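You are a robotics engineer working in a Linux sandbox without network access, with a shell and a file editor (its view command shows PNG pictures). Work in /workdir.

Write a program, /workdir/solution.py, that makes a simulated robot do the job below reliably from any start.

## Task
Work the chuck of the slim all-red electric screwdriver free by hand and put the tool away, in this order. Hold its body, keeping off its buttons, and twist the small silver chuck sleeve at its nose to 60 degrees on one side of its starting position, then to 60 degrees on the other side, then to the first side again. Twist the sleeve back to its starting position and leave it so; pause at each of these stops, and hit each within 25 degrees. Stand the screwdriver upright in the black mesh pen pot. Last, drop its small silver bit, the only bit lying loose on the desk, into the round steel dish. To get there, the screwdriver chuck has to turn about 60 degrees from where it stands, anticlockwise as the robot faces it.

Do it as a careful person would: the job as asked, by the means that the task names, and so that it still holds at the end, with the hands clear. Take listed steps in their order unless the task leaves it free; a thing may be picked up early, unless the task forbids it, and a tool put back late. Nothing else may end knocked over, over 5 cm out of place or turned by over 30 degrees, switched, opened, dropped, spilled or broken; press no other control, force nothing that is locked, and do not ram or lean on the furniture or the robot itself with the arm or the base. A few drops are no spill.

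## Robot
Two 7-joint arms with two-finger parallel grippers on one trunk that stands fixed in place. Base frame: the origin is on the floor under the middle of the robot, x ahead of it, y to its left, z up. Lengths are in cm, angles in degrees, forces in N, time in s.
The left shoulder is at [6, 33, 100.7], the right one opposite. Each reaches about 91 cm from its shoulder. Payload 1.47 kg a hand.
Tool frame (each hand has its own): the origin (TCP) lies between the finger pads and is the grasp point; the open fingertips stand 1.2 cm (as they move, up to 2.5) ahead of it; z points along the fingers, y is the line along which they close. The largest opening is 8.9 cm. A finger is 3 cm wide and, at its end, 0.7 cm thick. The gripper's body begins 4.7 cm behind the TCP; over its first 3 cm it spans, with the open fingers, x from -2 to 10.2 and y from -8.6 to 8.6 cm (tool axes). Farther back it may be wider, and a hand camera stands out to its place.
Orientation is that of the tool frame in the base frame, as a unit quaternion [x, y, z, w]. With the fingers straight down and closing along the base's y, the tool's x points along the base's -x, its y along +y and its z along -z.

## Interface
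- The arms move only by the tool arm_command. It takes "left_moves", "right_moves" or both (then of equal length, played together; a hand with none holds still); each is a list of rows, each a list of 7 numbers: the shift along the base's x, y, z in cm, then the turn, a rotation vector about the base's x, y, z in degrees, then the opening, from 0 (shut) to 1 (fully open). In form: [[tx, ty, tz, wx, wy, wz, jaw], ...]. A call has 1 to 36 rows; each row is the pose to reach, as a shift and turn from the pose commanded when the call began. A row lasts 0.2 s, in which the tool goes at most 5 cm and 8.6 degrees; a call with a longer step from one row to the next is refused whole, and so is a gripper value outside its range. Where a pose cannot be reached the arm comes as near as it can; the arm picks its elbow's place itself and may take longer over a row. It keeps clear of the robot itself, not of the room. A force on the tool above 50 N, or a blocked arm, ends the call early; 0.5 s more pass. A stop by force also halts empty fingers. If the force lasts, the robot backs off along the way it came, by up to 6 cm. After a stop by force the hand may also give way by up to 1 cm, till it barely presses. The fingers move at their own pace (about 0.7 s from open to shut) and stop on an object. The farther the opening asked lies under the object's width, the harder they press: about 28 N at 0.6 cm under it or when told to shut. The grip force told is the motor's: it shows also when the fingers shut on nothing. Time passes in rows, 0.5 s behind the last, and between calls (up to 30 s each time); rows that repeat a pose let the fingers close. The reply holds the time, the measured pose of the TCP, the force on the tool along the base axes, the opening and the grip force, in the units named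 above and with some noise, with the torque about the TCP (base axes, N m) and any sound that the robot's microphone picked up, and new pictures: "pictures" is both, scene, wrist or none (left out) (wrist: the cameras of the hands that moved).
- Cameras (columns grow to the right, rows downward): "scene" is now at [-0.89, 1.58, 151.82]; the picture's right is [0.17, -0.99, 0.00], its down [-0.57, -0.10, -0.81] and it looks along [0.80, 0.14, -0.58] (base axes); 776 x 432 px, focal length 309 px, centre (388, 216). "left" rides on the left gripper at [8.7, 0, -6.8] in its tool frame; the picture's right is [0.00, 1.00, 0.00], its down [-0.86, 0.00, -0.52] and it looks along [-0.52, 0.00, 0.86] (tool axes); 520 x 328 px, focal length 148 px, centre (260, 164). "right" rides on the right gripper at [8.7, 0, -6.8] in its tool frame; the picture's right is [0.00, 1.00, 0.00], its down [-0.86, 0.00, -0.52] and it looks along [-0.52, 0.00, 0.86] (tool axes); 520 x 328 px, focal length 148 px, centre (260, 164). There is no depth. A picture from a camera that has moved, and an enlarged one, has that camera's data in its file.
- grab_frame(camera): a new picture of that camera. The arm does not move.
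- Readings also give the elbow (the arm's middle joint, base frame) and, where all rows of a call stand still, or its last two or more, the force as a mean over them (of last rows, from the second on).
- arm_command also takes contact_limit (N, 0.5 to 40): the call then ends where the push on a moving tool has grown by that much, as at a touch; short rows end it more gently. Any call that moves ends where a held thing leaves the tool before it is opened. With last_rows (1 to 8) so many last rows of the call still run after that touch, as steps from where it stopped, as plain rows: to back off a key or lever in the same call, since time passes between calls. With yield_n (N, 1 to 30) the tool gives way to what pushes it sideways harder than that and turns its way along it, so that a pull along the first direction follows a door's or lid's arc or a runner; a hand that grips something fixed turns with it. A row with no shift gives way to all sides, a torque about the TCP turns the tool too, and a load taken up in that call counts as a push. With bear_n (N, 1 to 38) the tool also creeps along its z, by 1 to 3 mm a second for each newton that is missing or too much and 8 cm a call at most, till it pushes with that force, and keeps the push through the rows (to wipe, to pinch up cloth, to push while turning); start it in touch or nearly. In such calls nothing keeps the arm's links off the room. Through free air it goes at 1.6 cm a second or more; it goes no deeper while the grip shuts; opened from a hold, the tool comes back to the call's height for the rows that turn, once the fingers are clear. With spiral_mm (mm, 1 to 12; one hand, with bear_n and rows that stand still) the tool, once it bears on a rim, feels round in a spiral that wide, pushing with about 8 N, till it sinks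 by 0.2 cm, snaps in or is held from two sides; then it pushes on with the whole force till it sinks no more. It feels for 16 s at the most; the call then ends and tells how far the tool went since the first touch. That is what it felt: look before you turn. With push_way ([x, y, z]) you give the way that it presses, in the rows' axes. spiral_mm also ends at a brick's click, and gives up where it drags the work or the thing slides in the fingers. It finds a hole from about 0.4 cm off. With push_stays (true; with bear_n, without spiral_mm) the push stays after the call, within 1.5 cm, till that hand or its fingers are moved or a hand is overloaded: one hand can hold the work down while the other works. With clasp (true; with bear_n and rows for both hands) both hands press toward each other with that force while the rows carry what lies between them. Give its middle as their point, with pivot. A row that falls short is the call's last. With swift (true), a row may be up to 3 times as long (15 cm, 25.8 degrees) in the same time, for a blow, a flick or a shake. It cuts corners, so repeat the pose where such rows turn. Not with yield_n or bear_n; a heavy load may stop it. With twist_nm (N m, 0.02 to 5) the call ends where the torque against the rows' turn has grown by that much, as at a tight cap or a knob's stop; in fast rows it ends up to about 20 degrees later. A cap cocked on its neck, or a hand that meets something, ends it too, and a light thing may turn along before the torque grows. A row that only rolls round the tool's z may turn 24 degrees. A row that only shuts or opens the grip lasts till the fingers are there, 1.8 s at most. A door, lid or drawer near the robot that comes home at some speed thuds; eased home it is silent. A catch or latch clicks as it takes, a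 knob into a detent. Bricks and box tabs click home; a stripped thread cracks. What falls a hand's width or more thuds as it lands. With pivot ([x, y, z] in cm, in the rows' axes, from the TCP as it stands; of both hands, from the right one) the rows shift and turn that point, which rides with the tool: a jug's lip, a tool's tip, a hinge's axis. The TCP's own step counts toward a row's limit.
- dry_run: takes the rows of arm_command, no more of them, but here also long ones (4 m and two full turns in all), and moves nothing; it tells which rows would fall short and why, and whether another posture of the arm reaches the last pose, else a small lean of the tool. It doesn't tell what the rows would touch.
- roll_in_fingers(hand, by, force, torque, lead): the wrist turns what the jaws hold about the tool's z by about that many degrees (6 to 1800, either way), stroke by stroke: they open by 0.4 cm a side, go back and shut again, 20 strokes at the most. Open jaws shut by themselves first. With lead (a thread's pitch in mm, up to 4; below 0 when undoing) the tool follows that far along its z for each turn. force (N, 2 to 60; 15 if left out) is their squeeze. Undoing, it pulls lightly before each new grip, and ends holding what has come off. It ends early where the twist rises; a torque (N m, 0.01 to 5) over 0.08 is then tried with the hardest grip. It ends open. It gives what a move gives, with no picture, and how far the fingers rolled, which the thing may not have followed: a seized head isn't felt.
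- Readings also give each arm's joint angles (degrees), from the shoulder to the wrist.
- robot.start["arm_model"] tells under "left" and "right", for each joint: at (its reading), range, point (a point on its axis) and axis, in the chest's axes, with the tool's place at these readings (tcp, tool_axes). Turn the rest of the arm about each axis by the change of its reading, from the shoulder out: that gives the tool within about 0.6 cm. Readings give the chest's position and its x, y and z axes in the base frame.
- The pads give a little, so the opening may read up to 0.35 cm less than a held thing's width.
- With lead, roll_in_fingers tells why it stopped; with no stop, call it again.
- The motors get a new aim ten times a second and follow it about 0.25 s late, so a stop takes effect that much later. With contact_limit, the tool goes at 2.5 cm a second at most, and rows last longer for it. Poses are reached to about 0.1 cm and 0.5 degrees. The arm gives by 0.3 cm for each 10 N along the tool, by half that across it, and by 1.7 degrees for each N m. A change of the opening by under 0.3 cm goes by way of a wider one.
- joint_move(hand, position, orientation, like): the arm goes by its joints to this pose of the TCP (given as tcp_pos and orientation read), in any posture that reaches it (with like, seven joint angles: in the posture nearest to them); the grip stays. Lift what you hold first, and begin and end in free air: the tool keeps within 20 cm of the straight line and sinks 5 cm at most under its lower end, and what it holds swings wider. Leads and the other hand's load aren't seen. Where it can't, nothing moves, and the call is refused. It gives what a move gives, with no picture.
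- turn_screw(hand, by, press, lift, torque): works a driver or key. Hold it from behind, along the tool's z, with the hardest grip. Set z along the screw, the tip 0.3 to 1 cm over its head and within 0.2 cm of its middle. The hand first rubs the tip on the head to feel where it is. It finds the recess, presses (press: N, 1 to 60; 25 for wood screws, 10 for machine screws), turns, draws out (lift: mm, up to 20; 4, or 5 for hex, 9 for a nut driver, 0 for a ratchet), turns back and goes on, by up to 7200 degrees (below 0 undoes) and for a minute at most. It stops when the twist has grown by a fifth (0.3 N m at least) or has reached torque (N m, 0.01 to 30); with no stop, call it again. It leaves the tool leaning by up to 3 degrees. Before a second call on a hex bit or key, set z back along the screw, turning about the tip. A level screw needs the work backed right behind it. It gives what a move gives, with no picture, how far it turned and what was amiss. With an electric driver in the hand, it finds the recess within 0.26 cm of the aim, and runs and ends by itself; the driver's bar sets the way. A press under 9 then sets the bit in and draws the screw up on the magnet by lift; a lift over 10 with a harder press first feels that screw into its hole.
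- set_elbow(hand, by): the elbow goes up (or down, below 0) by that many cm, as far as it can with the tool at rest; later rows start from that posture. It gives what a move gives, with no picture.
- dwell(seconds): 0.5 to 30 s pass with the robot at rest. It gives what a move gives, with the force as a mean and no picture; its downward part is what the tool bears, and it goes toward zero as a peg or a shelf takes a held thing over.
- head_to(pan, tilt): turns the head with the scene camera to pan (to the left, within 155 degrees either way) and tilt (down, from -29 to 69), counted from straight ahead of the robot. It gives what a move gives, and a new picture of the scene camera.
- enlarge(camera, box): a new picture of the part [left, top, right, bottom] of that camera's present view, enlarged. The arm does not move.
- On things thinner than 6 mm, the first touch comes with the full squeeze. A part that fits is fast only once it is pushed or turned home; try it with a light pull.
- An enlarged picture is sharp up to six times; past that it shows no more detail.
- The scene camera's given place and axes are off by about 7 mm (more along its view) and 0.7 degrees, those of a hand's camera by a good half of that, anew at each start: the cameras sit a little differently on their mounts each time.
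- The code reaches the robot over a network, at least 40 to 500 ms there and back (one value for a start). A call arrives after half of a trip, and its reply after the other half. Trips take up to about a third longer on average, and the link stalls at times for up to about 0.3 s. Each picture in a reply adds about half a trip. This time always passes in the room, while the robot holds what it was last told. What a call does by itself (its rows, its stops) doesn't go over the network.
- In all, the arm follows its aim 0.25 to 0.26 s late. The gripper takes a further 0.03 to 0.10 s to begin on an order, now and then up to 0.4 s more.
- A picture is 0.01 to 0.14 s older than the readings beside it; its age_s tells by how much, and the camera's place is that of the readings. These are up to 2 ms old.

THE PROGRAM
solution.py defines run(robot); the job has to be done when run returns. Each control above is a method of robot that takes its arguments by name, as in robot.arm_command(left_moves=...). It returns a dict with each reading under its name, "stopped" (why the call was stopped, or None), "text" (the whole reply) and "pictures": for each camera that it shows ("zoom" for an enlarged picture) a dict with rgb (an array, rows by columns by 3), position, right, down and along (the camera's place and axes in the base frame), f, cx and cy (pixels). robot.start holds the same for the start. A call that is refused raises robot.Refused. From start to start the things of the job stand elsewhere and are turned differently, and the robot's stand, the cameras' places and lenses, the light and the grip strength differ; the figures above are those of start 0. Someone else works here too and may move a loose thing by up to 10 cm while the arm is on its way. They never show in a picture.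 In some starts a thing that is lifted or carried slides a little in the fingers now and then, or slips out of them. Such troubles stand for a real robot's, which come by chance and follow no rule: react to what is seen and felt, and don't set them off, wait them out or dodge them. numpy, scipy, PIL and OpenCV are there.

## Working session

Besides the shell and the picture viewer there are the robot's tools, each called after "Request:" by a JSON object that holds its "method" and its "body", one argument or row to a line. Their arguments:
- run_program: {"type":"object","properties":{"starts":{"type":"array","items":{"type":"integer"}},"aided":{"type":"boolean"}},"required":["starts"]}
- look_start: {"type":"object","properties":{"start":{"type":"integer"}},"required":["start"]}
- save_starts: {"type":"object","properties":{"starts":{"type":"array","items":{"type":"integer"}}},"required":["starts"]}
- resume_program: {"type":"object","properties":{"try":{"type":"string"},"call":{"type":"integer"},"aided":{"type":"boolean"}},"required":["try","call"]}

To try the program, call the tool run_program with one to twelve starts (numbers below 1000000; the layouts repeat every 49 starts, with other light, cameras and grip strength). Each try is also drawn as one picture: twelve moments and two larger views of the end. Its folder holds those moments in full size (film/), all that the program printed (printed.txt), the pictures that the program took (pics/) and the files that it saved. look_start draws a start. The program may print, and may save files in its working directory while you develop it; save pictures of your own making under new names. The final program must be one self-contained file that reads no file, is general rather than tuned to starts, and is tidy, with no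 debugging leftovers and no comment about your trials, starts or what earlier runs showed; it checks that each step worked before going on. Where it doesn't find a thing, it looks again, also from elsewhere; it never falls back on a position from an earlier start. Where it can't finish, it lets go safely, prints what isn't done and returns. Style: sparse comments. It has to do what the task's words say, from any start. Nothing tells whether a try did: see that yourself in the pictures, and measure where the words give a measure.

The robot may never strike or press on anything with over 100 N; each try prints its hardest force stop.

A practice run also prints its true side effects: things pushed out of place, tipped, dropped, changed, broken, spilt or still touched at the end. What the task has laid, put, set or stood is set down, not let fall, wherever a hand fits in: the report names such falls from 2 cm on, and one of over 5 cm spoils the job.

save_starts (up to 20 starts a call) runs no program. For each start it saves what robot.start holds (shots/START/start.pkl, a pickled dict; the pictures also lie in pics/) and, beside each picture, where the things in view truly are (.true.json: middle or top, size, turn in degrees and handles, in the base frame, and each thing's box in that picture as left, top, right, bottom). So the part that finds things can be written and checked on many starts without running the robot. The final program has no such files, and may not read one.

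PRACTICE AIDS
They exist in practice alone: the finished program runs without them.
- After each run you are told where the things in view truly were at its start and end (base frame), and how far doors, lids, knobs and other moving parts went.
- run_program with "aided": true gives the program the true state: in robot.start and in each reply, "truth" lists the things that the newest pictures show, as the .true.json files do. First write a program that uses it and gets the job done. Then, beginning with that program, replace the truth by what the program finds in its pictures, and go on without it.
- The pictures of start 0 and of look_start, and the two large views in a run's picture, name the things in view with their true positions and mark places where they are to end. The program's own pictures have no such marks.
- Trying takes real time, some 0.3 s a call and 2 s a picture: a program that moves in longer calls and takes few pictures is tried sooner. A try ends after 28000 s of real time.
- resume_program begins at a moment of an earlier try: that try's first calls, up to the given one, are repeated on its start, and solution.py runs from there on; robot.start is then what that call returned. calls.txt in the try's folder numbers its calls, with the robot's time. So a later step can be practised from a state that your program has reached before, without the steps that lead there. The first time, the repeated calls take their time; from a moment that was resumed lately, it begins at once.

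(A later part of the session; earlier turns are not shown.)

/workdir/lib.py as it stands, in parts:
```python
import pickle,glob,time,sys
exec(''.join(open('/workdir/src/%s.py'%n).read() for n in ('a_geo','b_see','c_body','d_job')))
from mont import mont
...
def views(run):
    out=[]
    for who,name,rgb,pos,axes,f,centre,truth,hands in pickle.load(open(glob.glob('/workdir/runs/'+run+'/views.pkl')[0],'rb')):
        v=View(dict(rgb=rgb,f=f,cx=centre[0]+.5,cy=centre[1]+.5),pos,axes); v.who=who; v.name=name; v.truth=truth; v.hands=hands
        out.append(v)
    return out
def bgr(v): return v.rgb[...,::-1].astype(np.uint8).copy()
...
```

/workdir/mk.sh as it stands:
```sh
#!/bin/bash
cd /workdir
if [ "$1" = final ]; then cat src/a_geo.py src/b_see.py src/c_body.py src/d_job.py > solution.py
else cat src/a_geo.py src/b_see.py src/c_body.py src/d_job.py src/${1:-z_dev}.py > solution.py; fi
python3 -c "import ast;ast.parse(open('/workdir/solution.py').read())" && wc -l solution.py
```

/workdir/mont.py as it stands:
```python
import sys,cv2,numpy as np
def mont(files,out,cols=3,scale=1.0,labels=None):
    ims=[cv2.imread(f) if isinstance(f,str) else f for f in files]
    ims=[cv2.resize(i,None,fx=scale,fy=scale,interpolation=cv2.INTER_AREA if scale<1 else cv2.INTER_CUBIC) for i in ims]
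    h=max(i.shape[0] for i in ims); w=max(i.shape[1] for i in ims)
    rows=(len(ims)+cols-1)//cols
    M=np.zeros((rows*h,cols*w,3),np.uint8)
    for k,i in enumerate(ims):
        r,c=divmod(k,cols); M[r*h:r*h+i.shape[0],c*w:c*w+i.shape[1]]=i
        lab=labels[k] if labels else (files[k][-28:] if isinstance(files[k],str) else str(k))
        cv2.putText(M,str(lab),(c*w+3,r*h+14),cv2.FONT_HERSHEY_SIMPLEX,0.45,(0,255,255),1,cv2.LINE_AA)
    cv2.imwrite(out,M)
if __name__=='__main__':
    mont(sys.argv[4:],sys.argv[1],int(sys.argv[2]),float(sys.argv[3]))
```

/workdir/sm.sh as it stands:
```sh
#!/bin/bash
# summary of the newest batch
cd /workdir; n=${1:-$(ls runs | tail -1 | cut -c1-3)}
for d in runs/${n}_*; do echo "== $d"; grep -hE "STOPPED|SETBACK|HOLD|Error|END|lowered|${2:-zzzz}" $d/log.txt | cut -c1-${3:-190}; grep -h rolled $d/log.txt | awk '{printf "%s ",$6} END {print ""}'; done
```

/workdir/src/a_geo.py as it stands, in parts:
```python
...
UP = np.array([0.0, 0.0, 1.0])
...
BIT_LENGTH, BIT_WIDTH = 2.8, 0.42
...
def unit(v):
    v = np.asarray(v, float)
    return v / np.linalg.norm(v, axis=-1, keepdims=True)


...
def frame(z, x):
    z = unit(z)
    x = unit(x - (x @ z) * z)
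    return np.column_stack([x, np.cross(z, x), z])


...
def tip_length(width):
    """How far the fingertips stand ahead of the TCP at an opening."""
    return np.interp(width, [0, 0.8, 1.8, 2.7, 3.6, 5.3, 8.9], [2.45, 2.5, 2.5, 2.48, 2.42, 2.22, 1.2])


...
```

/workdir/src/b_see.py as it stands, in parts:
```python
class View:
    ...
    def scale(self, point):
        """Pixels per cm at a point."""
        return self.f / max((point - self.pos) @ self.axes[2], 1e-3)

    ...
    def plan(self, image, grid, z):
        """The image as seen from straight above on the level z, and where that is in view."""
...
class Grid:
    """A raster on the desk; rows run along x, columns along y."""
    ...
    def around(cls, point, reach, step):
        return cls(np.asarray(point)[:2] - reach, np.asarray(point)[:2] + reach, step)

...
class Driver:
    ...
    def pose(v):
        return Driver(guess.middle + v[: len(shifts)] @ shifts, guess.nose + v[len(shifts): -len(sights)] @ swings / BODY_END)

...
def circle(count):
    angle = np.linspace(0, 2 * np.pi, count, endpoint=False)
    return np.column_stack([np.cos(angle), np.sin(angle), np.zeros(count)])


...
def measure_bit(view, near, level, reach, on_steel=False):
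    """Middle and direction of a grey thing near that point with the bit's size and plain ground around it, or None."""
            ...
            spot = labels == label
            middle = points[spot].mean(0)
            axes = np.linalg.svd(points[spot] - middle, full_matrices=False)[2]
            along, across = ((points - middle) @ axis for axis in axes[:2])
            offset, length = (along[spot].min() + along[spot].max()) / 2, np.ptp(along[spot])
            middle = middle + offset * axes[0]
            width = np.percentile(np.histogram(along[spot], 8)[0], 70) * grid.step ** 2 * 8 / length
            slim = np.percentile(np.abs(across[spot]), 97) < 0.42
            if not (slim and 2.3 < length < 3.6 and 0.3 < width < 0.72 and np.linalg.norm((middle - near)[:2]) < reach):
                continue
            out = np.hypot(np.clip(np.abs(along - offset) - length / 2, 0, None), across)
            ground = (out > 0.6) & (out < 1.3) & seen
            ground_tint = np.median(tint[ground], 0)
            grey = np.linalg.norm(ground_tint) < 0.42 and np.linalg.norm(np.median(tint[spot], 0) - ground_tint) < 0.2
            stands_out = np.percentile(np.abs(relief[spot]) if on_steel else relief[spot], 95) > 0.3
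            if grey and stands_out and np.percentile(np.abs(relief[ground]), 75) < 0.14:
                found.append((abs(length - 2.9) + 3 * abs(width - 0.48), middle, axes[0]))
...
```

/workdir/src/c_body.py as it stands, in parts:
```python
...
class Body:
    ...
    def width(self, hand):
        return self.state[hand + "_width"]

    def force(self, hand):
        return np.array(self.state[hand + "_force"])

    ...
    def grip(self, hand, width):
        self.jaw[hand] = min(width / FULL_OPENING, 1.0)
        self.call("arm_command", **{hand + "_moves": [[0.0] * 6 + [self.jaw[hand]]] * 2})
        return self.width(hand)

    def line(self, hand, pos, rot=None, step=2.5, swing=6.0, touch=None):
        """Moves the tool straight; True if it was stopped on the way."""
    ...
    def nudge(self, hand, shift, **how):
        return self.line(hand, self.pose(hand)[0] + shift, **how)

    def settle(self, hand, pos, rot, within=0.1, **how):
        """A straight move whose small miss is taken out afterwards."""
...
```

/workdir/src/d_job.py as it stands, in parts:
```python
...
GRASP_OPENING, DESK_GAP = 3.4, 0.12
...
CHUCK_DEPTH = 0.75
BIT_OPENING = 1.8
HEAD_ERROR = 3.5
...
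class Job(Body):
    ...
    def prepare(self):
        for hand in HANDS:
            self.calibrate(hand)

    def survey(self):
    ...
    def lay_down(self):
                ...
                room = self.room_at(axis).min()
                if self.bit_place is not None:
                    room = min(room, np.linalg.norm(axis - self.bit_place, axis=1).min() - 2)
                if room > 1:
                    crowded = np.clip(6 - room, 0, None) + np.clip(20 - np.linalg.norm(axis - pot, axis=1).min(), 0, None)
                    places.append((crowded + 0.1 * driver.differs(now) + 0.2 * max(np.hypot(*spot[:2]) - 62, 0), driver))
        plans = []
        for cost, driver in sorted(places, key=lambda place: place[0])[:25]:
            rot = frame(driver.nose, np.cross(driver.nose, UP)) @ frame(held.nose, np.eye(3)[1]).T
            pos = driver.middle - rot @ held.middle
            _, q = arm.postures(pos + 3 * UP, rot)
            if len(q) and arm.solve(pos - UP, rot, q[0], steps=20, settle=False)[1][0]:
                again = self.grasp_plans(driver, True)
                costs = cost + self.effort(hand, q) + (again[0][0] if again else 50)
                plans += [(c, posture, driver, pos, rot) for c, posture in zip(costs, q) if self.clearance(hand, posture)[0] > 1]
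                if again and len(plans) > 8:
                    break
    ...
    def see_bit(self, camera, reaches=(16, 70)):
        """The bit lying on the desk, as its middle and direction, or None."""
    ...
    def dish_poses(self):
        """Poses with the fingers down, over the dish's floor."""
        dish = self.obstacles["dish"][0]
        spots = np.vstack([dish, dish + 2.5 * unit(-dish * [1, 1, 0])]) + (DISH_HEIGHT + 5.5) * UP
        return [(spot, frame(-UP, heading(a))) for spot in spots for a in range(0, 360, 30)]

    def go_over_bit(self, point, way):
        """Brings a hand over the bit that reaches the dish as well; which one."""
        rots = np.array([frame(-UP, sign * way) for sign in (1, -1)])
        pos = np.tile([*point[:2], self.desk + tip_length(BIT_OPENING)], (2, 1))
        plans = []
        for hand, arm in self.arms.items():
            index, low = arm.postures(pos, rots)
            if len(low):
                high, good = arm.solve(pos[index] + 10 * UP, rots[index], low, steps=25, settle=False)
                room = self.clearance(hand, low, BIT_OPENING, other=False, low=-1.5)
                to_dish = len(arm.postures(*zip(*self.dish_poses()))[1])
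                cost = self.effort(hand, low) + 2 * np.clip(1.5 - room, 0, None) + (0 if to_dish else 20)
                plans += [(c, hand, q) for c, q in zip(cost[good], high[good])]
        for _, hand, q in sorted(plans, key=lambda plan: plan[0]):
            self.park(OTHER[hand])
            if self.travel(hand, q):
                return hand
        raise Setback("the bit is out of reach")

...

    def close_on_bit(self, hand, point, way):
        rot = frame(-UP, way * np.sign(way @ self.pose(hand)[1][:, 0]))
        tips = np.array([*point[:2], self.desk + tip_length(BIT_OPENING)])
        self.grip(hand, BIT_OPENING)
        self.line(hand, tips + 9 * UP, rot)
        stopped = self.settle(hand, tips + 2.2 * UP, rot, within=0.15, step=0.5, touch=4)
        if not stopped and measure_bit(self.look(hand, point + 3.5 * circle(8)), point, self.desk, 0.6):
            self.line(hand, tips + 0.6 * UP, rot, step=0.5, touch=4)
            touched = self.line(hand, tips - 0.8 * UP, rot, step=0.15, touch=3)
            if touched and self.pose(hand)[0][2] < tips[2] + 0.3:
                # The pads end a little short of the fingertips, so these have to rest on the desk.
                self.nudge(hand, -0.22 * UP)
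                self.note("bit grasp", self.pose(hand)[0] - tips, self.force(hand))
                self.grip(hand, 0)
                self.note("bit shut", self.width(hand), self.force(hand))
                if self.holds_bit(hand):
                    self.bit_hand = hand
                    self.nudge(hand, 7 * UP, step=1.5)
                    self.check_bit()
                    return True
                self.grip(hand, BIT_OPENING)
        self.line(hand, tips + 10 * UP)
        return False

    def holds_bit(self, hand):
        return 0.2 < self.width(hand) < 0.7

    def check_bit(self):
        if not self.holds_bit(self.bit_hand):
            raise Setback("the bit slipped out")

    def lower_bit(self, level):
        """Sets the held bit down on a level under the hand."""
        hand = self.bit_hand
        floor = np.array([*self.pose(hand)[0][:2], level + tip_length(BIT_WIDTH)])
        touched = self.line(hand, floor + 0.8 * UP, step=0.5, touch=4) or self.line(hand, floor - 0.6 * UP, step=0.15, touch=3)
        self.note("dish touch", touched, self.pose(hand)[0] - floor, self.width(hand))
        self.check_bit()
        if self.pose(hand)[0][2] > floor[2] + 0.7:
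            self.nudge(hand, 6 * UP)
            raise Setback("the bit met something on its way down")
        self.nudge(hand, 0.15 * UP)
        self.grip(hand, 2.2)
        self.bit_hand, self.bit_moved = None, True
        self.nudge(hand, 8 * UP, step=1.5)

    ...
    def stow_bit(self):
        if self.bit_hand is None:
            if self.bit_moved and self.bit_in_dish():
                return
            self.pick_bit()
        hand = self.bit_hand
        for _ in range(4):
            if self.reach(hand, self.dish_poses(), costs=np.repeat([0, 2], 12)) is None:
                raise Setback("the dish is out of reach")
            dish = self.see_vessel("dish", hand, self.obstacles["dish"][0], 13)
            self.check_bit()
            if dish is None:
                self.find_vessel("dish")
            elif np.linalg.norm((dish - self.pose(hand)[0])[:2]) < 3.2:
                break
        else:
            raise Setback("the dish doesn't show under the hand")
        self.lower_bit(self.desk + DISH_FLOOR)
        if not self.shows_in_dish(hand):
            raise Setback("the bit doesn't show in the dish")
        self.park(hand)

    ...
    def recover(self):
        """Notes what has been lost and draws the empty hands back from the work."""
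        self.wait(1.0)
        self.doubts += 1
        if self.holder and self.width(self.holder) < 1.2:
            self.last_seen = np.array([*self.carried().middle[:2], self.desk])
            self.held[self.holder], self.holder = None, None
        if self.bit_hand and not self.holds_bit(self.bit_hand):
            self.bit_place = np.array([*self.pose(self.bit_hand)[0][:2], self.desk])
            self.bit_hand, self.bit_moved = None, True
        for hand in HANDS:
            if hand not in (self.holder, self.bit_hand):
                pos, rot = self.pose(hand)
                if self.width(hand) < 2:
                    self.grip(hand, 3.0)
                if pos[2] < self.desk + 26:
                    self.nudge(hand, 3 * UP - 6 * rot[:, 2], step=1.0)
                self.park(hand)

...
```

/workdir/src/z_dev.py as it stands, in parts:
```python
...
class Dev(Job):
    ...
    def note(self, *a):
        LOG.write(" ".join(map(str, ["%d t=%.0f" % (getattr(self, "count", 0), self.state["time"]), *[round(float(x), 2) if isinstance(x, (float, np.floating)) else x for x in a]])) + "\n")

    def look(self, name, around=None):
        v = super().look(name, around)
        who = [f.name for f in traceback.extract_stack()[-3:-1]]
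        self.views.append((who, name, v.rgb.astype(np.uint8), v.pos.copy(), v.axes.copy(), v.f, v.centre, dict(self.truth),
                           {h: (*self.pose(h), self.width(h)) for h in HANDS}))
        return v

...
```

```bash
cd /workdir; ./sm.sh 018 'grip |TRUTH|bit shut|cpu|lay' 230 | uniq -f2 | grep -v "no place" | head -90
```

```text
== runs/018_start24
42 t=45 grip right (35, 1.7) 0.51 True
94 t=119 HOLD MOVED 0.56 {'middle': array([ 0.26, -0.01,  2.84]), 'nose': array([-0.85,  0.  , -0.53])}
102 t=128 lowered True [0.07 0.1  0.33] [ 0.4 -0.6  0.6]
132 t=160 bit shut 0.4 [-1.9  0.6  4.4]
134 t=163 STOPPED joint_move stopped (left hand): the held thing left the tool; the commanded pose is now the measured one
134 t=163 SETBACK the left arm was stopped: stopped (left hand): the held thing left the tool; the commanded pose is now the measured one [('left', 0.03, array([59.36, 30.37, 84.6 ])), ('right', 2.53, array([ 30.09, -54.76, 107.79
137 t=165 TRUTH ('red elect', [53.4, -14.8, 83.6], 90, 180.0) ('fitted cr', [58.6, 20.3, 75.2], 90, -86.0)
178 t=208 bit shut 0.45 [0.8 0.1 2.9]
189 t=224 cpu 22.03
191 t=225 END ('red elect', [53.4, -14.8, 83.6], 90) ('pen pot', [53.0, -13.9, 79.9], 0) ('fitted cr', [58.7, 37.8, 76.6], 90) ('steel par', [58.9, 38.0, 77.1], 0)
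59.8 -60.1 59.9 -0.2 
== runs/018_start27
27 t=26 grip right (0, -0.5) 1.75 True
45 t=47 TRUTH ('red elect', [56.7, 1.4, 78.9], 0, -159.0) ('fitted cr', [56.6, 15.0, 75.2], 90, -90.0)
54 t=53 TRUTH ('red elect', [56.7, 1.4, 78.9], 0, -159.0) ('fitted cr', [56.6, 15.0, 75.2], 90, -90.0)
63 t=60 TRUTH ('red elect', [56.7, 1.4, 78.9], 0, -159.0) ('fitted cr', [56.6, 15.0, 75.2], 90, -90.0)
72 t=66 TRUTH ('red elect', [56.7, 1.4, 78.9], 0, -159.0) ('fitted cr', [56.6, 15.0, 75.2], 90, -90.0)
81 t=73 TRUTH ('red elect', [56.7, 1.4, 78.9], 0, -159.0) ('fitted cr', [56.6, 15.0, 75.2], 90, -90.0)
90 t=79 TRUTH ('red elect', [56.7, 1.4, 78.9], 0, -159.0) ('fitted cr', [56.6, 15.0, 75.2], 90, -90.0)
99 t=86 TRUTH ('red elect', [56.7, 1.4, 78.9], 0, -159.0) ('fitted cr', [56.6, 15.0, 75.2], 90, -90.0)
108 t=92 TRUTH ('red elect', [56.7, 1.4, 78.9], 0, -159.0) ('fitted cr', [56.6, 15.0, 75.2], 90, -90.0)
117 t=98 TRUTH ('red elect', [56.7, 1.4, 78.9], 0, -159.0) ('fitted cr', [56.6, 15.0, 75.2], 90, -90.0)
123 t=101 cpu 17.84
125 t=104 END ('red elect', [56.7, 1.4, 78.9], 0) ('pen pot', [52.6, -8.8, 79.9], 0) ('fitted cr', [56.6, 15.0, 75.2], 90) ('steel par', [57.5, 24.8, 77.1], 0)

28 t=29 grip left (35, 1.7) 1.03 True
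86 t=114 HOLD MOVED 0.56 {'middle': array([0.13, 0.  , 2.56]), 'nose': array([-0.85, -0.  , -0.52])}
94 t=124 lowered True [ 0.03 -0.04  0.18] [ 0.5  0.3 -0.5]
126 t=158 bit shut 0.01 [-1.6 -1.5  8.1]
146 t=179 bit shut 0.0 [-2.2 -0.6  8.4]
168 t=201 bit shut 0.0 [-0.8 -0.9  7.6]
187 t=222 bit shut 0.42 [-0.7 -1.1  2.7]
198 t=238 cpu 20.55
200 t=240 END ('red elect', [68.0, -4.3, 83.6], 90) ('pen pot', [67.4, -2.8, 79.9], 0) ('fitted cr', [63.9, 50.0, 76.6], 90) ('steel par', [63.6, 48.5, 77.1], 0)
59.9 -59.9 60.5 0.1 
== runs/018_start40
32 t=32 grip right (35, 1.7) 0.98 True
95 t=133 lowered True [-0.14 -0.06  0.24] [0.3 1.2 0.1]
151 t=195 bit shut 0.43 [-0.3  0.2  3.6]
161 t=209 SETBACK the bit doesn't show in the dish [('left', 2.19, array([61.24, 50.96, 87.08])), ('right', 2.61, array([ 30.03, -55.  , 107.69]))]
163 t=211 TRUTH ('red elect', [63.6, -3.9, 83.6], 90, 174.0) ('fitted cr', [60.9, 50.8, 76.6], 90, 120.0)
173 t=229 cpu 19.57
175 t=230 END ('red elect', [63.6, -3.9, 83.6], 90) ('pen pot', [62.7, -3.2, 79.9], 0) ('fitted cr', [60.9, 50.8, 76.6], 90) ('steel par', [61.0, 51.3, 77.1], 0)
59.7 -59.7 59.8 0.2 
== runs/018_start41
27 t=23 grip right (35, 1.7) 0.57 True
93 t=118 lowered True [-0.   -0.05 -0.11] [0.2 0.1 0.3]
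121 t=152 bit shut 0.44 [-0.9 -0.2  2.9]
131 t=165 SETBACK the bit doesn't show in the dish [('left', 2.2, array([57.68, 36.6 , 87.03])), ('right', 2.57, array([ 30.02, -55.03, 107.68]))]
133 t=167 TRUTH ('red elect', [62.1, -22.4, 83.6], 90, -102.0) ('fitted cr', [57.5, 36.6, 76.6], 90, -60.0)
143 t=184 cpu 15.82
145 t=186 END ('red elect', [62.1, -22.4, 83.6], 90) ('pen pot', [61.4, -22.9, 79.9], 0) ('fitted cr', [57.5, 36.6, 76.6], 90) ('steel par', [57.7, 36.7, 77.1], 0)
60.1 -60.0 59.7 0.3 
== runs/018_start9
28 t=27 grip right (0, -0.5) 1.45 True
46 t=49 TRUTH ('red elect', [63.7, -8.1, 79.0], 0, 180.0) ('fitted cr', [56.6, 15.0, 75.2], 90, -90.0)
55 t=56 TRUTH ('red elect', [63.7, -8.1, 79.0], 0, 180.0) ('fitted cr', [56.6, 15.0, 75.2], 90, -90.0)
64 t=63 TRUTH ('red elect', [63.7, -8.1, 79.0], 0, 180.0) ('fitted cr', [56.6, 15.0, 75.2], 90, -90.0)
73 t=70 TRUTH ('red elect', [63.7, -8.1, 79.0], 0, 180.0) ('fitted cr', [56.6, 15.0, 75.2], 90, -90.0)
82 t=77 TRUTH ('red elect', [63.7, -8.1, 79.0], 0, 180.0) ('fitted cr', [56.6, 15.0, 75.2], 90, -90.0)
91 t=84 TRUTH ('red elect', [63.7, -8.1, 79.0], 0, 180.0) ('fitted cr', [56.6, 15.0, 75.2], 90, -90.0)
100 t=91 TRUTH ('red elect', [63.7, -8.1, 79.0], 0, 180.0) ('fitted cr', [56.6, 15.0, 75.2], 90, -90.0)
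109 t=98 TRUTH ('red elect', [63.7, -8.1, 79.0], 0, 180.0) ('fitted cr', [56.6, 15.0, 75.2], 90, -90.0)
118 t=105 TRUTH ('red elect', [63.7, -8.1, 79.0], 0, 180.0) ('fitted cr', [56.6, 15.0, 75.2], 90, -90.0)
124 t=109 cpu 17.94
126 t=112 END ('red elect', [63.7, -8.1, 79.0], 0) ('pen pot', [59.3, -18.6, 79.9], 0) ('fitted cr', [56.6, 15.0, 75.2], 90) ('steel par', [55.4, 35.6, 77.1], 0)
```

```bash
cd /workdir && grep -hE "bit (grasp|shut)|see_bit|touch level" runs/018_start{33,24,40}/log.txt runs/017_start13/log.txt | cut -c1-100; sed -n 118,128p runs/018_start33/calls.txt | cut -c1-260; cat > t_x.py <<'E'
exec(open('lib.py').read())
ims=[];lab=[]
for r in ('018_start33','018_start24'):
    for i,v in enumerate(views(r)):
        if v.who[-1]=='close_on_bit': ims.append(bgr(v)); lab.append(r+str(v.truth['fitted cross bit']['centre'])+str(v.truth['fitted cross bit']['yaw']))
for r in ('018_start40','018_start41'):
    for i,v in enumerate(views(r)):
        if v.who[-1]=='shows_in_dish': ims.append(bgr(v)); lab.append(r)
mont(ims,'v/a.png',4,0.75,lab)
E
python3 t_x.py
```

```text
15 t=13 see_bit scene [0.38 0.96 0.01]
38 t=43 touch level 75.0 seen 75.06
105 t=134 see_bit scene [0.38 0.98 0.01]
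112 t=144 see_bit left [0.2  0.02 0.01]
125 t=157 bit grasp [ 0.1  -0.11  0.03] [0.  0.9 3.2]
126 t=158 bit shut 0.01 [-1.6 -1.5  8.1]
133 t=165 see_bit left [0.17 0.02 0.01]
145 t=178 bit grasp [-0.04  0.    0.01] [-1.8  0.3  4.4]
146 t=179 bit shut 0.0 [-2.2 -0.6  8.4]
153 t=186 see_bit left [0.23 0.03 0.01]
167 t=200 bit grasp [ 0.05 -0.12  0.01] [-0.5 -1.4  3.1]
168 t=201 bit shut 0.0 [-0.8 -0.9  7.6]
175 t=208 see_bit left [0.19 0.04 0.01]
186 t=220 bit grasp [ 0.02 -0.1   0.02] [-2.2  1.3  3.1]
187 t=222 bit shut 0.42 [-0.7 -1.1  2.7]
29 t=32 see_bit scene [0.47 0.33 0.01]
50 t=57 touch level 74.96 seen 75.18
114 t=137 see_bit scene [ 0.51  0.32 -0.03]
120 t=147 see_bit left [ 0.25  0.07 -0.03]
131 t=159 bit grasp [0.03 0.01 0.07] [-1.5 -0.4  3. ]
132 t=160 bit shut 0.4 [-1.9  0.6  4.4]
160 t=186 see_bit scene [ 0.46  0.3  -0.03]
166 t=195 see_bit left [ 0.2   0.04 -0.03]
177 t=206 bit grasp [0.04 0.03 0.07] [-1.8  0.3  4. ]
178 t=208 bit shut 0.45 [0.8 0.1 2.9]
19 t=14 see_bit scene [ 0.25 -0.74  0.01]
40 t=48 touch level 75.01 seen 75.19
107 t=143 see_bit scene [ 0.25 -0.75  0.02]
114 t=156 see_bit left [ 0.13 -0.01  0.02]
130 t=172 see_bit left [0.07 0.01 0.02]
139 t=179 see_bit left [ 0.07 -0.06  0.02]
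150 t=194 bit grasp [0.07 0.04 0.02] [-2.   0.9  2.7]
151 t=195 bit shut 0.43 [-0.3  0.2  3.6]
34 t=49 touch level 75.0 seen 75.17
108 t=162 see_bit scene [ 0.69 -0.18  0.01]
114 t=183 see_bit left [-0.01  0.07  0.01]
123 t=198 bit grasp [-0.04 -0.03  0.01] [-1.6  1.3  5.5]
131 t=208 see_bit left [-0.01  0.11  0.01]
140 t=222 bit grasp [0.01 0.03 0.01] [-1.1  1.   5.1]
118 147.9 s arm_command
119 148.7 s arm_command
120 152.1 s arm_command
121 153.1 s arm_command
122 153.2 s enlarge
123 154.6 s arm_command
124 156.5 s arm_command
125 157.3 s arm_command
126 158.5 s arm_command
127 160.6 s arm_command
128 161.9 s arm_command
```

View /workdir/v/a.png

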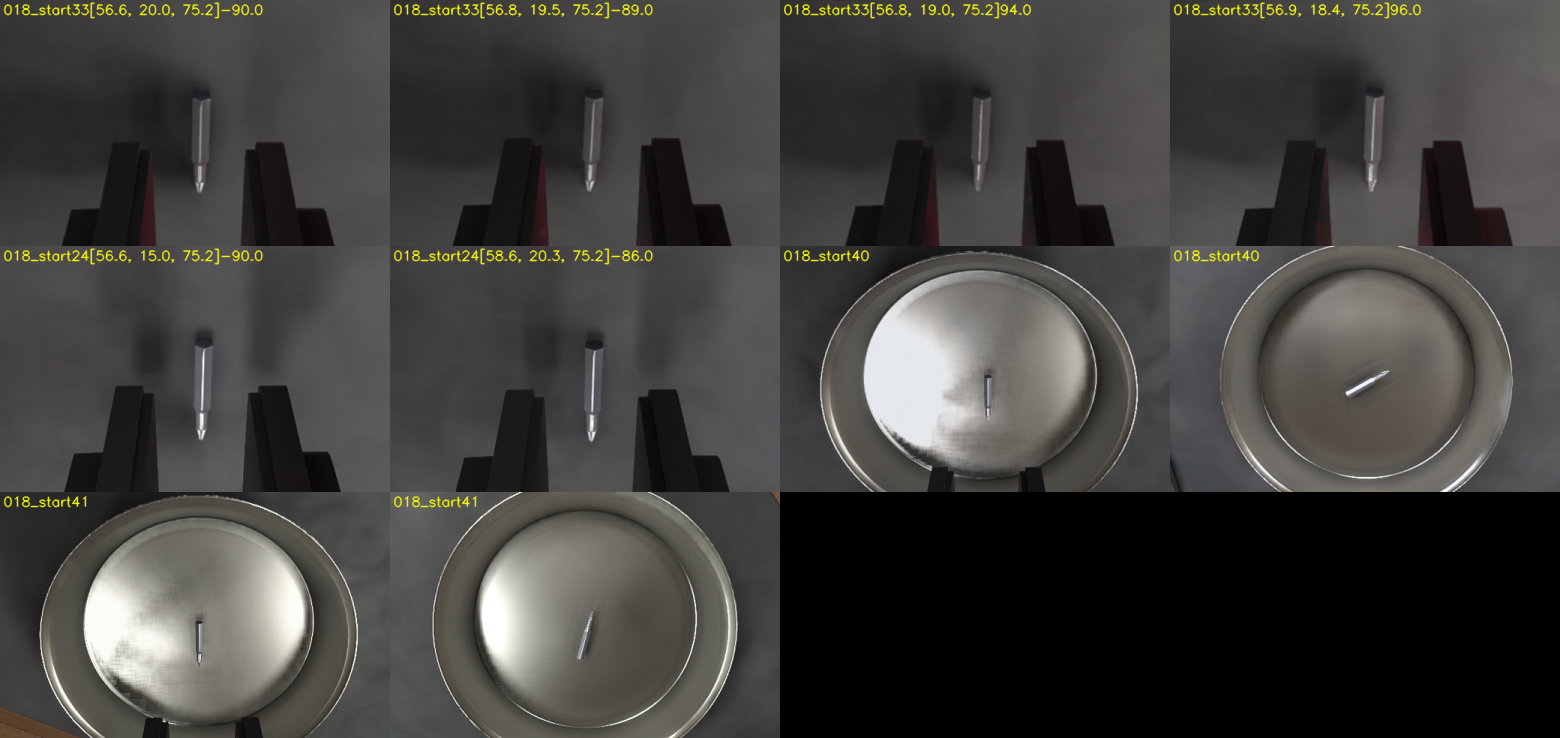

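```bash
cd /workdir && cat src/x3.py; sed -n 108,116p runs/018_start33/calls.txt; python3 - <<'E'
import pickle
j=pickle.load(open('/workdir/runs/018_start33/job.pkl','rb'))
print(j['truth']['fitted cross bit']); print(j['truth']['red electric screwdriver']); print(list(j['state']))
E
```

```text
def run(robot):
    def go(z, w, n=2, **k):
        return robot.arm_command(left_moves=[[0, 0, z * (i + 1) / n, 0, 0, 0, w / 8.9] for i in range(n)], **k)
    for dz, w in ((-0.1, 0), (-0.1, 0.1), (0, 0), (0, 0.1), (-0.05, 0.2), (0.03, 0.1), (0.03, 0), (0.06, 0.1), (-0.2, 0.1), (0.1, 0.1)):
        go(0.6, 1.6)
        r = go(-1.5, 1.6, 10, contact_limit=3); z0 = r["left_tcp_pos"][2]
        r = go(dz, 1.6); f1 = robot.dwell(seconds=1)["left_mean force"][2]; z1 = r["left_tcp_pos"][2]
        r = go(0, w); out = [dz, w, "z", z0, z1, "F", f1, r["left_force"][2], "w", r["left_width"], r["left_gripper_force"], bool(r["stopped"])]
        r = go(1.5, w, 3); out += ["lifted", r["left_width"], bool(r["stopped"])]
        go(77.6 - r["left_tcp_pos"][2], w, 4); go(0, 1.6)
        print(*out)
    robot.head_to(pan=120, tilt=0)
    go(30, 1.6, 10); robot.arm_command(left_moves=[[0, 0, 0, 0, 0, 0, 0.2]], pictures="wrist")
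108 142.1 s joint_move
109 143.5 s arm_command
110 143.6 s enlarge
111 144.7 s enlarge
112 144.8 s enlarge
113 145.0 s enlarge
114 145.2 s enlarge
115 145.5 s enlarge
116 145.8 s enlarge
{'name': 'fitted cross bit', 'centre': [63.9, 50.0, 76.6], 'size': [0.5, 0.4, 2.8], 'yaw': 120.0, 'tilt': 90, 'foot_top_z': [76.3, 76.9]}
{'name': 'red electric screwdriver', 'centre': [68.0, -4.3, 83.6], 'size': [16.4, 1.8, 1.8], 'yaw': 47.0, 'tilt': 90, 'foot_top_z': [75.4, 91.8]}
['stopped', 'text', 'time', 'left_tcp_pos', 'left_orientation', 'left_force', 'left_moment', 'left_width', 'left_gripper_force', 'left_joint angles', 'left_elbow', 'right_tcp_pos', 'right_orientation', 'right_force', 'right_moment', 'right_width', 'right_gripper_force', 'right_joint angles', 'right_elbow', 'chest position', 'chest axes', 'head pan, tilt', 'truth', 'pictures', 'arm_model', '3.15 times; it has an f, cx and cy of its own', '3.11 times; it has an f, cx and cy of its own', 'taken', '6.00 times; it has an f, cx and cy of its own', '5.97 times; it has an f, cx and cy of its own', 'left_mean force', 'right_mean force', "left joints allow a turn about the tool's z of", '2.08 times; it has an f, cx and cy of its own', '1.44 times; it has an f, cx and cy of its own', '2.31 times; it has an f, cx and cy of its own', '5.14 times; it has an f, cx and cy of its own', '2.72 times; it has an f, cx and cy of its own', 'stopped in row 8 (left hand)', '1.91 times; it has an f, cx and cy of its own', '1.89 times; it has an f, cx and cy of its own', "right joints allow a turn about the tool's z of", '4.49 times; it has an f, cx and cy of its own', '4.64 times; it has an f, cx and cy of its own', '2.04 times; it has an f, cx and cy of its own', '5.13 times; it has an f, cx and cy of its own', '5.47 times; it has an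 f, cx and cy of its own', '4.69 times; it has an f, cx and cy of its own', '4.57 times; it has an f, cx and cy of its own', '1.88 times; it has an f, cx and cy of its own', '1.00 times; it has an f, cx and cy of its own', '2.87 times; it has an f, cx and cy of its own', '1.84 times; it has an f, cx and cy of its own', '1.45 times; it has an f, cx and cy of its own', '1.97 times; it has an f, cx and cy of its own', '1.57 times; it has an f, cx and cy of its own', '5.54 times; it has an f, cx and cy of its own', '1.47 times; it has an f, cx and cy of its own', '5.96 times; it has an f, cx and cy of its own', '4.97 times; it has an f, cx and cy of its own', '1.33 times; it has an f, cx and cy of its own', '5.56 times; it has an f, cx and cy of its own', 'stopped in row 6 (left hand)', '1.48 times; it has an f, cx and cy of its own', '4.90 times; it has an f, cx and cy of its own', '1.32 times; it has an f, cx and cy of its own', 'stopped in row 5 (left hand)', '1.30 times; it has an f, cx and cy of its own', '1.87 times; it has an f, cx and cy of its own', '1.27 times; it has an f, cx and cy of its own', '1.74 times; it has an f, cx and cy of its own', '5.65 times; it has an f, cx and cy of its own', '1.62 times; it has an f, cx and cy of its own', 'stopped in row 7 (left hand)', '3.31 times; it has an f, cx and cy of its own']
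```

```bash
cd /workdir && sed -i 's/frame(driver.nose, np.cross(driver.nose, UP))/frame(driver.nose, np.cross(UP, driver.nose))/' src/d_job.py && python3 - <<'E'
s=open('src/z_dev.py').read()
s=s[:s.index("def run(robot)")]+'''
def run(robot):
    j = Dev(robot)
    j.prepare(); j.survey()
    bit = j.see_bit("scene")
    modes = [("side", .22, 0), ("side", .5, 0), ("side", .8, 0), ("long", .1, 0), ("long", .1, 2.4), ("long", -.05, 2.3)] * 3
    for kind, press, to in modes:
        point, way = bit
        if kind == "long": way = np.cross(UP, way)
        hand = j.go_over_bit(point, way) if j.pose("left")[0][2] > 95 else "left"
        if j.pose(hand)[0][2] < 85: j.nudge(hand, 6 * UP)
        bit = j.see_bit(hand, (14,))
        if bit is None: j.note("lost"); break
        point, way = bit
        op = 1.8 if kind == "side" else 4.2
        if kind == "long": way = np.cross(UP, way)
        rot = frame(-UP, way * np.sign(way @ j.pose(hand)[1][:, 0] + 0.3 * way @ [-1, -1, 0]))
        tips = np.array([*point[:2], j.desk + tip_length(op)])
        j.grip(hand, op)
        j.settle(hand, tips + 2 * UP, rot)
        if kind == "long": j.grip(hand, 3.8)
        j.line(hand, tips + 0.6 * UP, rot)
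        j.line(hand, tips - 0.8 * UP, rot, step=0.15, touch=3)
        j.nudge(hand, -press * UP)
        f0, z0 = j.force(hand)[2], j.pose(hand)[0][2]
        w = j.grip(hand, to); f1 = j.force(hand)[2]; g = j.state[hand + "_gripper_force"]
        j.nudge(hand, 2 * UP)
        j.nudge(hand, np.array([0, 9.0, 0]), step=4.8); j.nudge(hand, np.array([0, -9.0, 0]), step=4.8)
        j.look(hand, j.pose(hand)[0] - 2.3 * UP + 2 * circle(8))
        t = j.truth["fitted cross bit"]; pos, r = j.pose(hand)
        j.note("TRY", kind, press, to, "F", f0, f1, "z", z0, "w", w, j.width(hand), "g", g, (t["centre"] - pos) @ r, t["tilt"])
        j.line(hand, tips - 0.8 * UP, rot, step=0.15, touch=3); j.nudge(hand, 0.15 * UP)
        j.grip(hand, op); j.nudge(hand, 9 * UP)
    robot.head_to(pan=150, tilt=-20)
    pickle.dump(j.views, open("views.pkl", "wb"))
'''
open('src/x4.py','w').write(s)
E
./mk.sh x4
```

```text
1567 solution.py
```

Request:
{"method": "run_program", "body": {
  "starts": [41,24],
  "aided": true
}}

```text
start 41: the program ran to its end; ended at 320 s after 246 calls; force stops 0; side effects: dish was pushed out of place; picture: runs/019_start41/film.png
truly, at the start (base frame, cm): red electric screwdriver middle [57.4, -13.0, 75.9], turned -169.0 degrees; pen pot top [61.4, -22.8, 75.4], turned -84.0 degrees; dish top [57.7, 36.7, 76.4], turned 43.0 degrees; steel parts dish middle [57.7, 36.7, 77.1], turned 43.0 degrees; pen pot middle [61.4, -22.8, 79.9], turned -84.0 degrees
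truly, at the end (base frame, cm): red electric screwdriver middle [57.4, -13.0, 75.9], turned -169.0 degrees; pen pot top [61.4, -22.8, 75.4], turned -84.0 degrees; fitted cross bit middle [56.5, 31.3, 75.2], turned -83.0 degrees; dish top [58.0, 46.9, 76.4], turned 43.0 degrees; steel parts dish middle [58.0, 46.9, 77.1], turned 43.0 degrees; drive adapter cable middle [75.7, 38.3, 75.5]; keyboard space key middle [81.5, 34.3, 77.1], slid to -0.0 (shut 0.0, open 0.3); keyboard second shift key middle [83.3, 22.4, 77.2], slid to -0.0 (shut 0.0, open 0.3); keyboard enter key middle [85.2, 20.9, 77.4], slid to -0.0 (shut 0.0, open 0.3); keyboard middle [86.3, 32.1, 76.6], turned -90.0 degrees; small pocket drive middle [84.3, 14.4, 76.0], turned -76.0 degrees; keyboard backspace key middle [89.0, 20.6, 77.7], slid to -0.0 (shut 0.0, open 0.3); black wireless mouse middle [84.9, 8.2, 77.2], turned -86.0 degrees; square desk switch middle [91.4, 13.9, 76.2], turned -85.0 degrees; black portable drive middle [98.3, 38.4, 77.8], turned -109.0 degrees; inner grey cable middle [95.4, 10.6, 75.8]
truly, parts that move: screwdriver chuck turns from 0 (shut) to 360 (open) degrees: 0 at the start, 0 to 0 on the way, 0 at the end; keyboard space key slides from 0 (shut) to 3 (open) mm: -0 at the start, -0 to -0 on the way, -0 at the end; keyboard second shift key slides from 0 (shut) to 3 (open) mm: -0 at the start, -0 to -0 on the way, -0 at the end; keyboard enter key slides from 0 (shut) to 3 (open) mm: -0 at the start, -0 to -0 on the way, -0 at the end; keyboard backspace key slides from 0 (shut) to 3 (open) mm: -0 at the start, -0 to -0 on the way, -0 at the end; keyboard shift key slides from 0 (shut) to 3 (open) mm: -0 at the start, -0 to -0 on the way, -0 at the end; keyboard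 fn key slides from 0 (shut) to 3 (open) mm: -0 at the start, -0 to -0 on the way, -0 at the end; keyboard second alt key slides from 0 (shut) to 3 (open) mm: -0 at the start, -0 to -0 on the way, -0 at the end

start 24: the program ran to its end; ended at 420 s after 359 calls; force stops 0; side effects: none; picture: runs/019_start24/film.png
truly, at the start (base frame, cm): red electric screwdriver middle [61.4, 1.6, 75.9], turned -117.0 degrees; pen pot top [53.1, -14.3, 75.4], turned 10.0 degrees; dish top [58.9, 38.0, 76.4], turned 137.0 degrees; pen pot middle [53.1, -14.3, 79.9], turned 10.0 degrees; steel parts dish middle [58.9, 38.0, 77.1], turned 137.0 degrees; black adapter plug middle [79.5, -10.6, 75.4], turned -160.0 degrees; marker pen middle [77.5, -26.0, 75.9], turned -84.0 degrees
truly, at the end (base frame, cm): red electric screwdriver middle [61.4, 1.6, 75.9], turned -117.0 degrees; fitted cross bit middle [55.7, 16.4, 75.2], turned 95.0 degrees; dish top [58.9, 38.0, 76.4], turned 137.0 degrees; steel parts dish middle [58.9, 38.0, 77.1], turned 137.0 degrees; keyboard right arrow key middle [81.4, 17.9, 77.1], slid to -0.0 (shut 0.0, open 0.3); keyboard page down key middle [83.3, 17.8, 77.2], slid to -0.0 (shut 0.0, open 0.3); keyboard second alt key middle [81.5, 27.4, 77.1], slid to -0.0 (shut 0.0, open 0.3); small pocket drive middle [84.3, 14.4, 76.0], turned -76.0 degrees; keyboard page up key middle [85.2, 17.8, 77.4], slid to -0.0 (shut 0.0, open 0.3); pen pot middle [53.1, -14.3, 79.9], turned 10.0 degrees; black wireless mouse middle [84.9, 8.2, 77.2], turned -86.0 degrees; keyboard comma key middle [83.4, 28.8, 77.2], slid to -0.0 (shut 0.0, open 0.3); drive adapter cable middle [75.7, 38.3, 75.5]; keyboard m key middle [83.4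, 30.7, 77.2], slid to -0.0 (shut 0.0, open 0.3); keyboard space key middle [81.5, 34.3, 77.1], slid to -0.0 (shut 0.0, open 0.3); mouse main button middle [87.4, 9.6, 78.7], slid to -0.0 (shut 0.0, open 0.1)
truly, parts that move: screwdriver chuck turns from 0 (shut) to 360 (open) degrees: 0 at the start, 0 to 0 on the way, 0 at the end; screwdriver loosen button slides from 0 (shut) to 1 (open) mm: -0 at the start, -0 to -0 on the way, -0 at the end; screwdriver tighten button slides from 0 (shut) to 1 (open) mm: -0 at the start, -0 to -0 on the way, -0 at the end; mouse menu button slides from 0 (shut) to 1 (open) mm: -0 at the start, -0 to -0 on the way, -0 at the end; keyboard second control key slides from 0 (shut) to 3 (open) mm: -0 at the start, -0 to -0 on the way, -0 at the end; keyboard enter key slides from 0 (shut) to 3 (open) mm: -0 at the start, -0 to -0 on the way, -0 at the end; keyboard fn key slides from 0 (shut) to 3 (open) mm: -0 at the start, -0 to -0 on the way, -0 at the end; keyboard backspace key slides from 0 (shut) to 3 (open) mm: -0 at the start, -0 to -0 on the way, -0 at the end
```

```bash
cd /workdir && grep -hE "TRY|STOP|lost" runs/019_*/log.txt | cut -c1-140
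```

```text
50 t=61 TRY side 0.22 0 F 2.4 3.9 z 77.53 w 0.4 0.4 g 26.1 [-0.28  0.    2.17] 90
68 t=80 TRY side 0.5 0 F 8.7 8.7 z 77.53 w 0.4 0.4 g 25.7 [-0.36 -0.01  2.21] 90
85 t=100 TRY side 0.8 0 F 15.8 10.5 z 77.53 w 0.45 0.45 g 26.3 [-0.46  0.02  2.2 ] 90
104 t=122 TRY long 0.1 0 F 3.2 4.6 z 77.43 w 2.8 2.8 g 27.8 [ 0.11 -0.02  2.33] 90
122 t=142 TRY long 0.1 2.4 F 2.5 3.0 z 77.43 w 2.83 2.83 g 11.2 [-0.11  0.04  2.32] 90
140 t=162 TRY long -0.05 2.3 F 0.6 0.0 z 77.44 w 2.82 2.82 g 16.6 [-0.24  0.02  2.32] 90
157 t=184 TRY side 0.22 0 F 4.0 4.0 z 77.54 w 0.44 0.43 g 25.8 [0.07 0.04 2.29] 90
174 t=204 TRY side 0.5 0 F 9.8 8.7 z 77.51 w 0.42 0.42 g 26.5 [-0.01  0.02  2.15] 90
192 t=223 TRY side 0.8 0 F 15.1 11.3 z 77.52 w 0.41 0.41 g 26.2 [0.07 0.02 2.16] 91
210 t=245 TRY long 0.1 0 F 1.6 3.9 z 77.45 w 2.79 2.79 g 27.6 [0.07 0.01 2.21] 91
228 t=265 TRY long 0.1 2.4 F 2.3 4.9 z 77.43 w 2.8 2.8 g 11.3 [-0.2  -0.07  2.14] 91
245 t=283 TRY long -0.05 2.3 F 0.2 -0.5 z 77.45 w 2.81 2.81 g 16.5 [-0.23  0.02  2.27] 92
262 t=304 TRY side 0.22 0 F 4.7 2.9 z 77.51 w 0.38 0.38 g 26.2 [ 0.16 -0.01  2.19] 88
277 t=321 STOPPED arm_command stopped in row 1 (left hand): the held thing left the tool; the commanded pose is now the measured one
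280 t=324 TRY side 0.5 0 F 10.0 7.7 z 77.49 w 0.43 0.0 g 26.2 [-0.5   1.43  3.6 ] 90
298 t=345 TRY side 0.8 0 F 17.2 13.5 z 77.51 w 0.45 0.45 g 25.8 [ 0.11 -0.03  2.12] 90
317 t=368 TRY long 0.1 0 F 2.6 2.9 z 77.44 w 2.82 2.82 g 27.8 [-0.02 -0.01  2.31] 90
335 t=389 TRY long 0.1 2.4 F 1.7 4.6 z 77.43 w 2.81 2.81 g 11.4 [-0.08 -0.01  2.28] 90
354 t=410 TRY long -0.05 2.3 F 0.0 0.4 z 77.43 w 2.8 2.8 g 16.9 [-0.17  0.04  2.29] 90
31 t=34 TRY side 0.22 0 F 3.9 2.1 z 77.52 w 0.01 0.01 g 20.6 [-0.04 -4.62  4.17] 90
45 t=53 STOPPED arm_command stopped in row 2 (left hand): the held thing left the tool; the commanded pose is now the measured one
47 t=54 TRY side 0.5 0 F 10.1 8.1 z 77.51 w 0.46 0.0 g 17.6 [ 0.28 -6.74  3.9 ] 90
65 t=85 TRY side 0.8 0 F 15.6 11.9 z 77.54 w 0.39 0.39 g 14.8 [-0.33 -0.03  2.23] 90
82 t=108 TRY long 0.1 0 F 1.2 4.8 z 77.44 w 2.81 2.81 g 27.7 [0.23 0.   2.31] 95
100 t=129 TRY long 0.1 2.4 F 1.9 3.9 z 77.46 w 2.8 2.8 g 16.8 [-0.03  0.04  2.22] 93
117 t=151 TRY long -0.05 2.3 F 0.4 0.1 z 77.44 w 2.8 2.8 g 16.7 [-0.18 -0.04  2.35] 92
132 t=172 STOPPED arm_command stopped in row 2 (left hand): the held thing left the tool; the commanded pose is now the measured one
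133 t=172 TRY side 0.22 0 F 4.0 4.1 z 77.54 w 0.41 0.0 g 25.2 [0.21 0.54 4.34] 90
150 t=198 TRY side 0.5 0 F 6.0 4.2 z 77.52 w 0.41 0.41 g 26.1 [ 0.09 -0.11  2.25] 92
166 t=218 TRY side 0.8 0 F 17.1 12.8 z 77.5 w 0.45 0.41 g 25.9 [-0.02  0.04  2.28] 90
183 t=241 TRY long 0.1 0 F 2.0 5.5 z 77.43 w 2.81 2.81 g 27.9 [0.13 0.01 2.18] 92
201 t=263 TRY long 0.1 2.4 F 2.7 3.3 z 77.4 w 2.79 2.79 g 16.1 [-0.12  0.05  2.23] 93
219 t=285 TRY long -0.05 2.3 F 0.9 -0.2 z 77.45 w 2.8 2.8 g 16.5 [ 0.04 -0.03  2.29] 93
233 t=305 STOPPED arm_command stopped in row 2 (left hand): the held thing left the tool; the commanded pose is now the measured one
235 t=306 TRY side 0.22 0 F 4.9 3.9 z 77.52 w 0.4 0.0 g 25.4 [-0.71  4.74  4.15] 90
245 t=314 lost
```

```bash
cd /workdir && cat > ed.py <<'E'
A,B,C,D,Z=('src/%s.py'%n for n in ('a_geo','b_see','c_body','d_job','z_dev'))
def sub(path, old, new, n=1):
    s=open(path).read(); assert s.count(old)>=1,(path,old); open(path,'w').write(s.replace(old,new,n))
def cut(path, a, b, new):
    s=open(path).read(); i=s.index(a); k=s.index(b,i) if b else len(s); open(path,'w').write(s[:i]+new+s[k:])
E
python3 - <<'E'
exec(open('/workdir/ed.py').read())
sub(D,'BIT_OPENING = 1.8','BIT_OPENING, BIT_SQUEEZE = 4.0, 0.55')
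sub(D,'''        rots = np.array([frame(-UP, sign * way) for sign in (1, -1)])
''','''        rots = np.array([frame(-UP, sign * np.cross(UP, way)) for sign in (1, -1)])
''')
cut(D,'    def close_on_bit(','    def check_bit(','''    def close_on_bit(self, hand, point, way):
        """Takes the bit by its two ends; it is too low for a firm hold on its sides."""
        across = np.cross(UP, way)
        rot = frame(-UP, across * np.sign(across @ self.pose(hand)[1][:, 0]))
        tips = np.array([*point[:2], self.desk + tip_length(BIT_OPENING)])
        self.grip(hand, BIT_OPENING)
        self.line(hand, tips + 9 * UP, rot)
        touched = self.settle(hand, tips + 0.8 * UP, rot, within=0.15, step=0.5, touch=4)
        touched = touched or self.line(hand, tips - 0.8 * UP, rot, step=0.15, touch=3)
        if touched and self.pose(hand)[0][2] < tips[2] + 0.3:
            self.nudge(hand, 0.06 * UP)
            self.grip(hand, BIT_LENGTH - BIT_SQUEEZE)
            self.note("bit shut", self.pose(hand)[0] - tips, self.width(hand), self.force(hand))
            if self.holds_bit(hand):
                self.bit_hand = hand
                self.nudge(hand, 7 * UP, step=1.5)
                self.check_bit()
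                return True
            self.grip(hand, BIT_OPENING)
        self.line(hand, tips + 10 * UP)
        return False

    def holds_bit(self, hand):
        return abs(self.width(hand) - BIT_LENGTH) < 0.3

''')
sub(D,"level + tip_length(BIT_WIDTH)])","level + tip_length(BIT_LENGTH)])")
sub(D,'''        self.nudge(hand, 0.15 * UP)
        self.grip(hand, 2.2)''','''        self.nudge(hand, 0.1 * UP)
        self.grip(hand, BIT_OPENING)''')
sub(D,"dish + 2.5 * unit(-dish","dish + 2.0 * unit(-dish")
sub(D,"[:2]) < 3.2:","[:2]) < 2.7:")
sub(D,"if self.width(hand) < 2:\n                    self.grip(hand, 3.0)","if self.width(hand) < 3:\n                    self.grip(hand, GRASP_OPENING)")
sub(B,"slim and 2.3 < length < 3.6","slim and (1.7 if on_steel else 2.3) < length < 3.6")
E
cat > t_x.py <<'E'
exec(open('lib.py').read())
for f in sorted(glob.glob('runs/01[8]_*/views.pkl')):
    r=f.split('/')[1]
    for i,v in enumerate(views(r)):
        if v.who[-1]=='shows_in_dish' or (v.who[0] in('stow_bit','bit_in_dish') and v.who[1]=='see_vessel'):
            d=np.array(v.truth['steel parts dish']['centre']); d[2]=76.4
            t=np.array(v.truth['fitted cross bit']['centre'])
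            m=measure_bit(v,d,76.4,6.4,True); print(r,v.who,'%.0f'%v.scale(d),t[2],None if m is None else m[0]-t)
E
python3 t_x.py
```

```text
018_start24 ['bit_in_dish', 'shows_in_dish'] 23 75.2 None
018_start24 ['bit_in_dish', 'shows_in_dish'] 22 75.2 None
018_start24 ['stow_bit', 'shows_in_dish'] 23 76.6 [0.33 0.25 0.01]
018_start33 ['stow_bit', 'shows_in_dish'] 24 76.6 [0.37 0.16 0.01]
018_start40 ['stow_bit', 'shows_in_dish'] 24 76.6 None
018_start40 ['bit_in_dish', 'shows_in_dish'] 23 76.6 [ 0.01 -0.11  0.01]
018_start41 ['stow_bit', 'shows_in_dish'] 24 76.6 None
018_start41 ['bit_in_dish', 'shows_in_dish'] 23 76.6 [ 0.03 -0.01  0.01]
```

```bash
cd /workdir && cat > t_x.py <<'E'
exec(open('lib.py').read())
ims=[]
for r in ('018_start40','018_start41'):
    v=[v for v in views(r) if v.who==['stow_bit','shows_in_dish']][0]
    t=np.array(v.truth['fitted cross bit']['centre'])
    grid=Grid.around(t,3,0.04)
    light,seen=v.plan(v.light,grid,76.6)
    coarse = cv2.resize(light, None, fx=0.25, fy=0.25, interpolation=cv2.INTER_AREA)
    relief = cv2.GaussianBlur(light, (0, 0), 0.6) - cv2.resize(ndimage.median_filter(coarse, 9), light.shape[::-1])
    ims.append(v.plan(v.rgb,grid,76.6)[0][...,::-1].astype(np.uint8))
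    ims.append(np.dstack([np.clip(128+relief*300,0,255).astype(np.uint8)]*3))
    for l in (.12,.18,.26): ims.append(np.dstack([((abs(relief)>l)*255).astype(np.uint8)]*3))
mont(ims,'v/a.png',5,1.6)
E
python3 t_x.py
```

```text
(no output)
```

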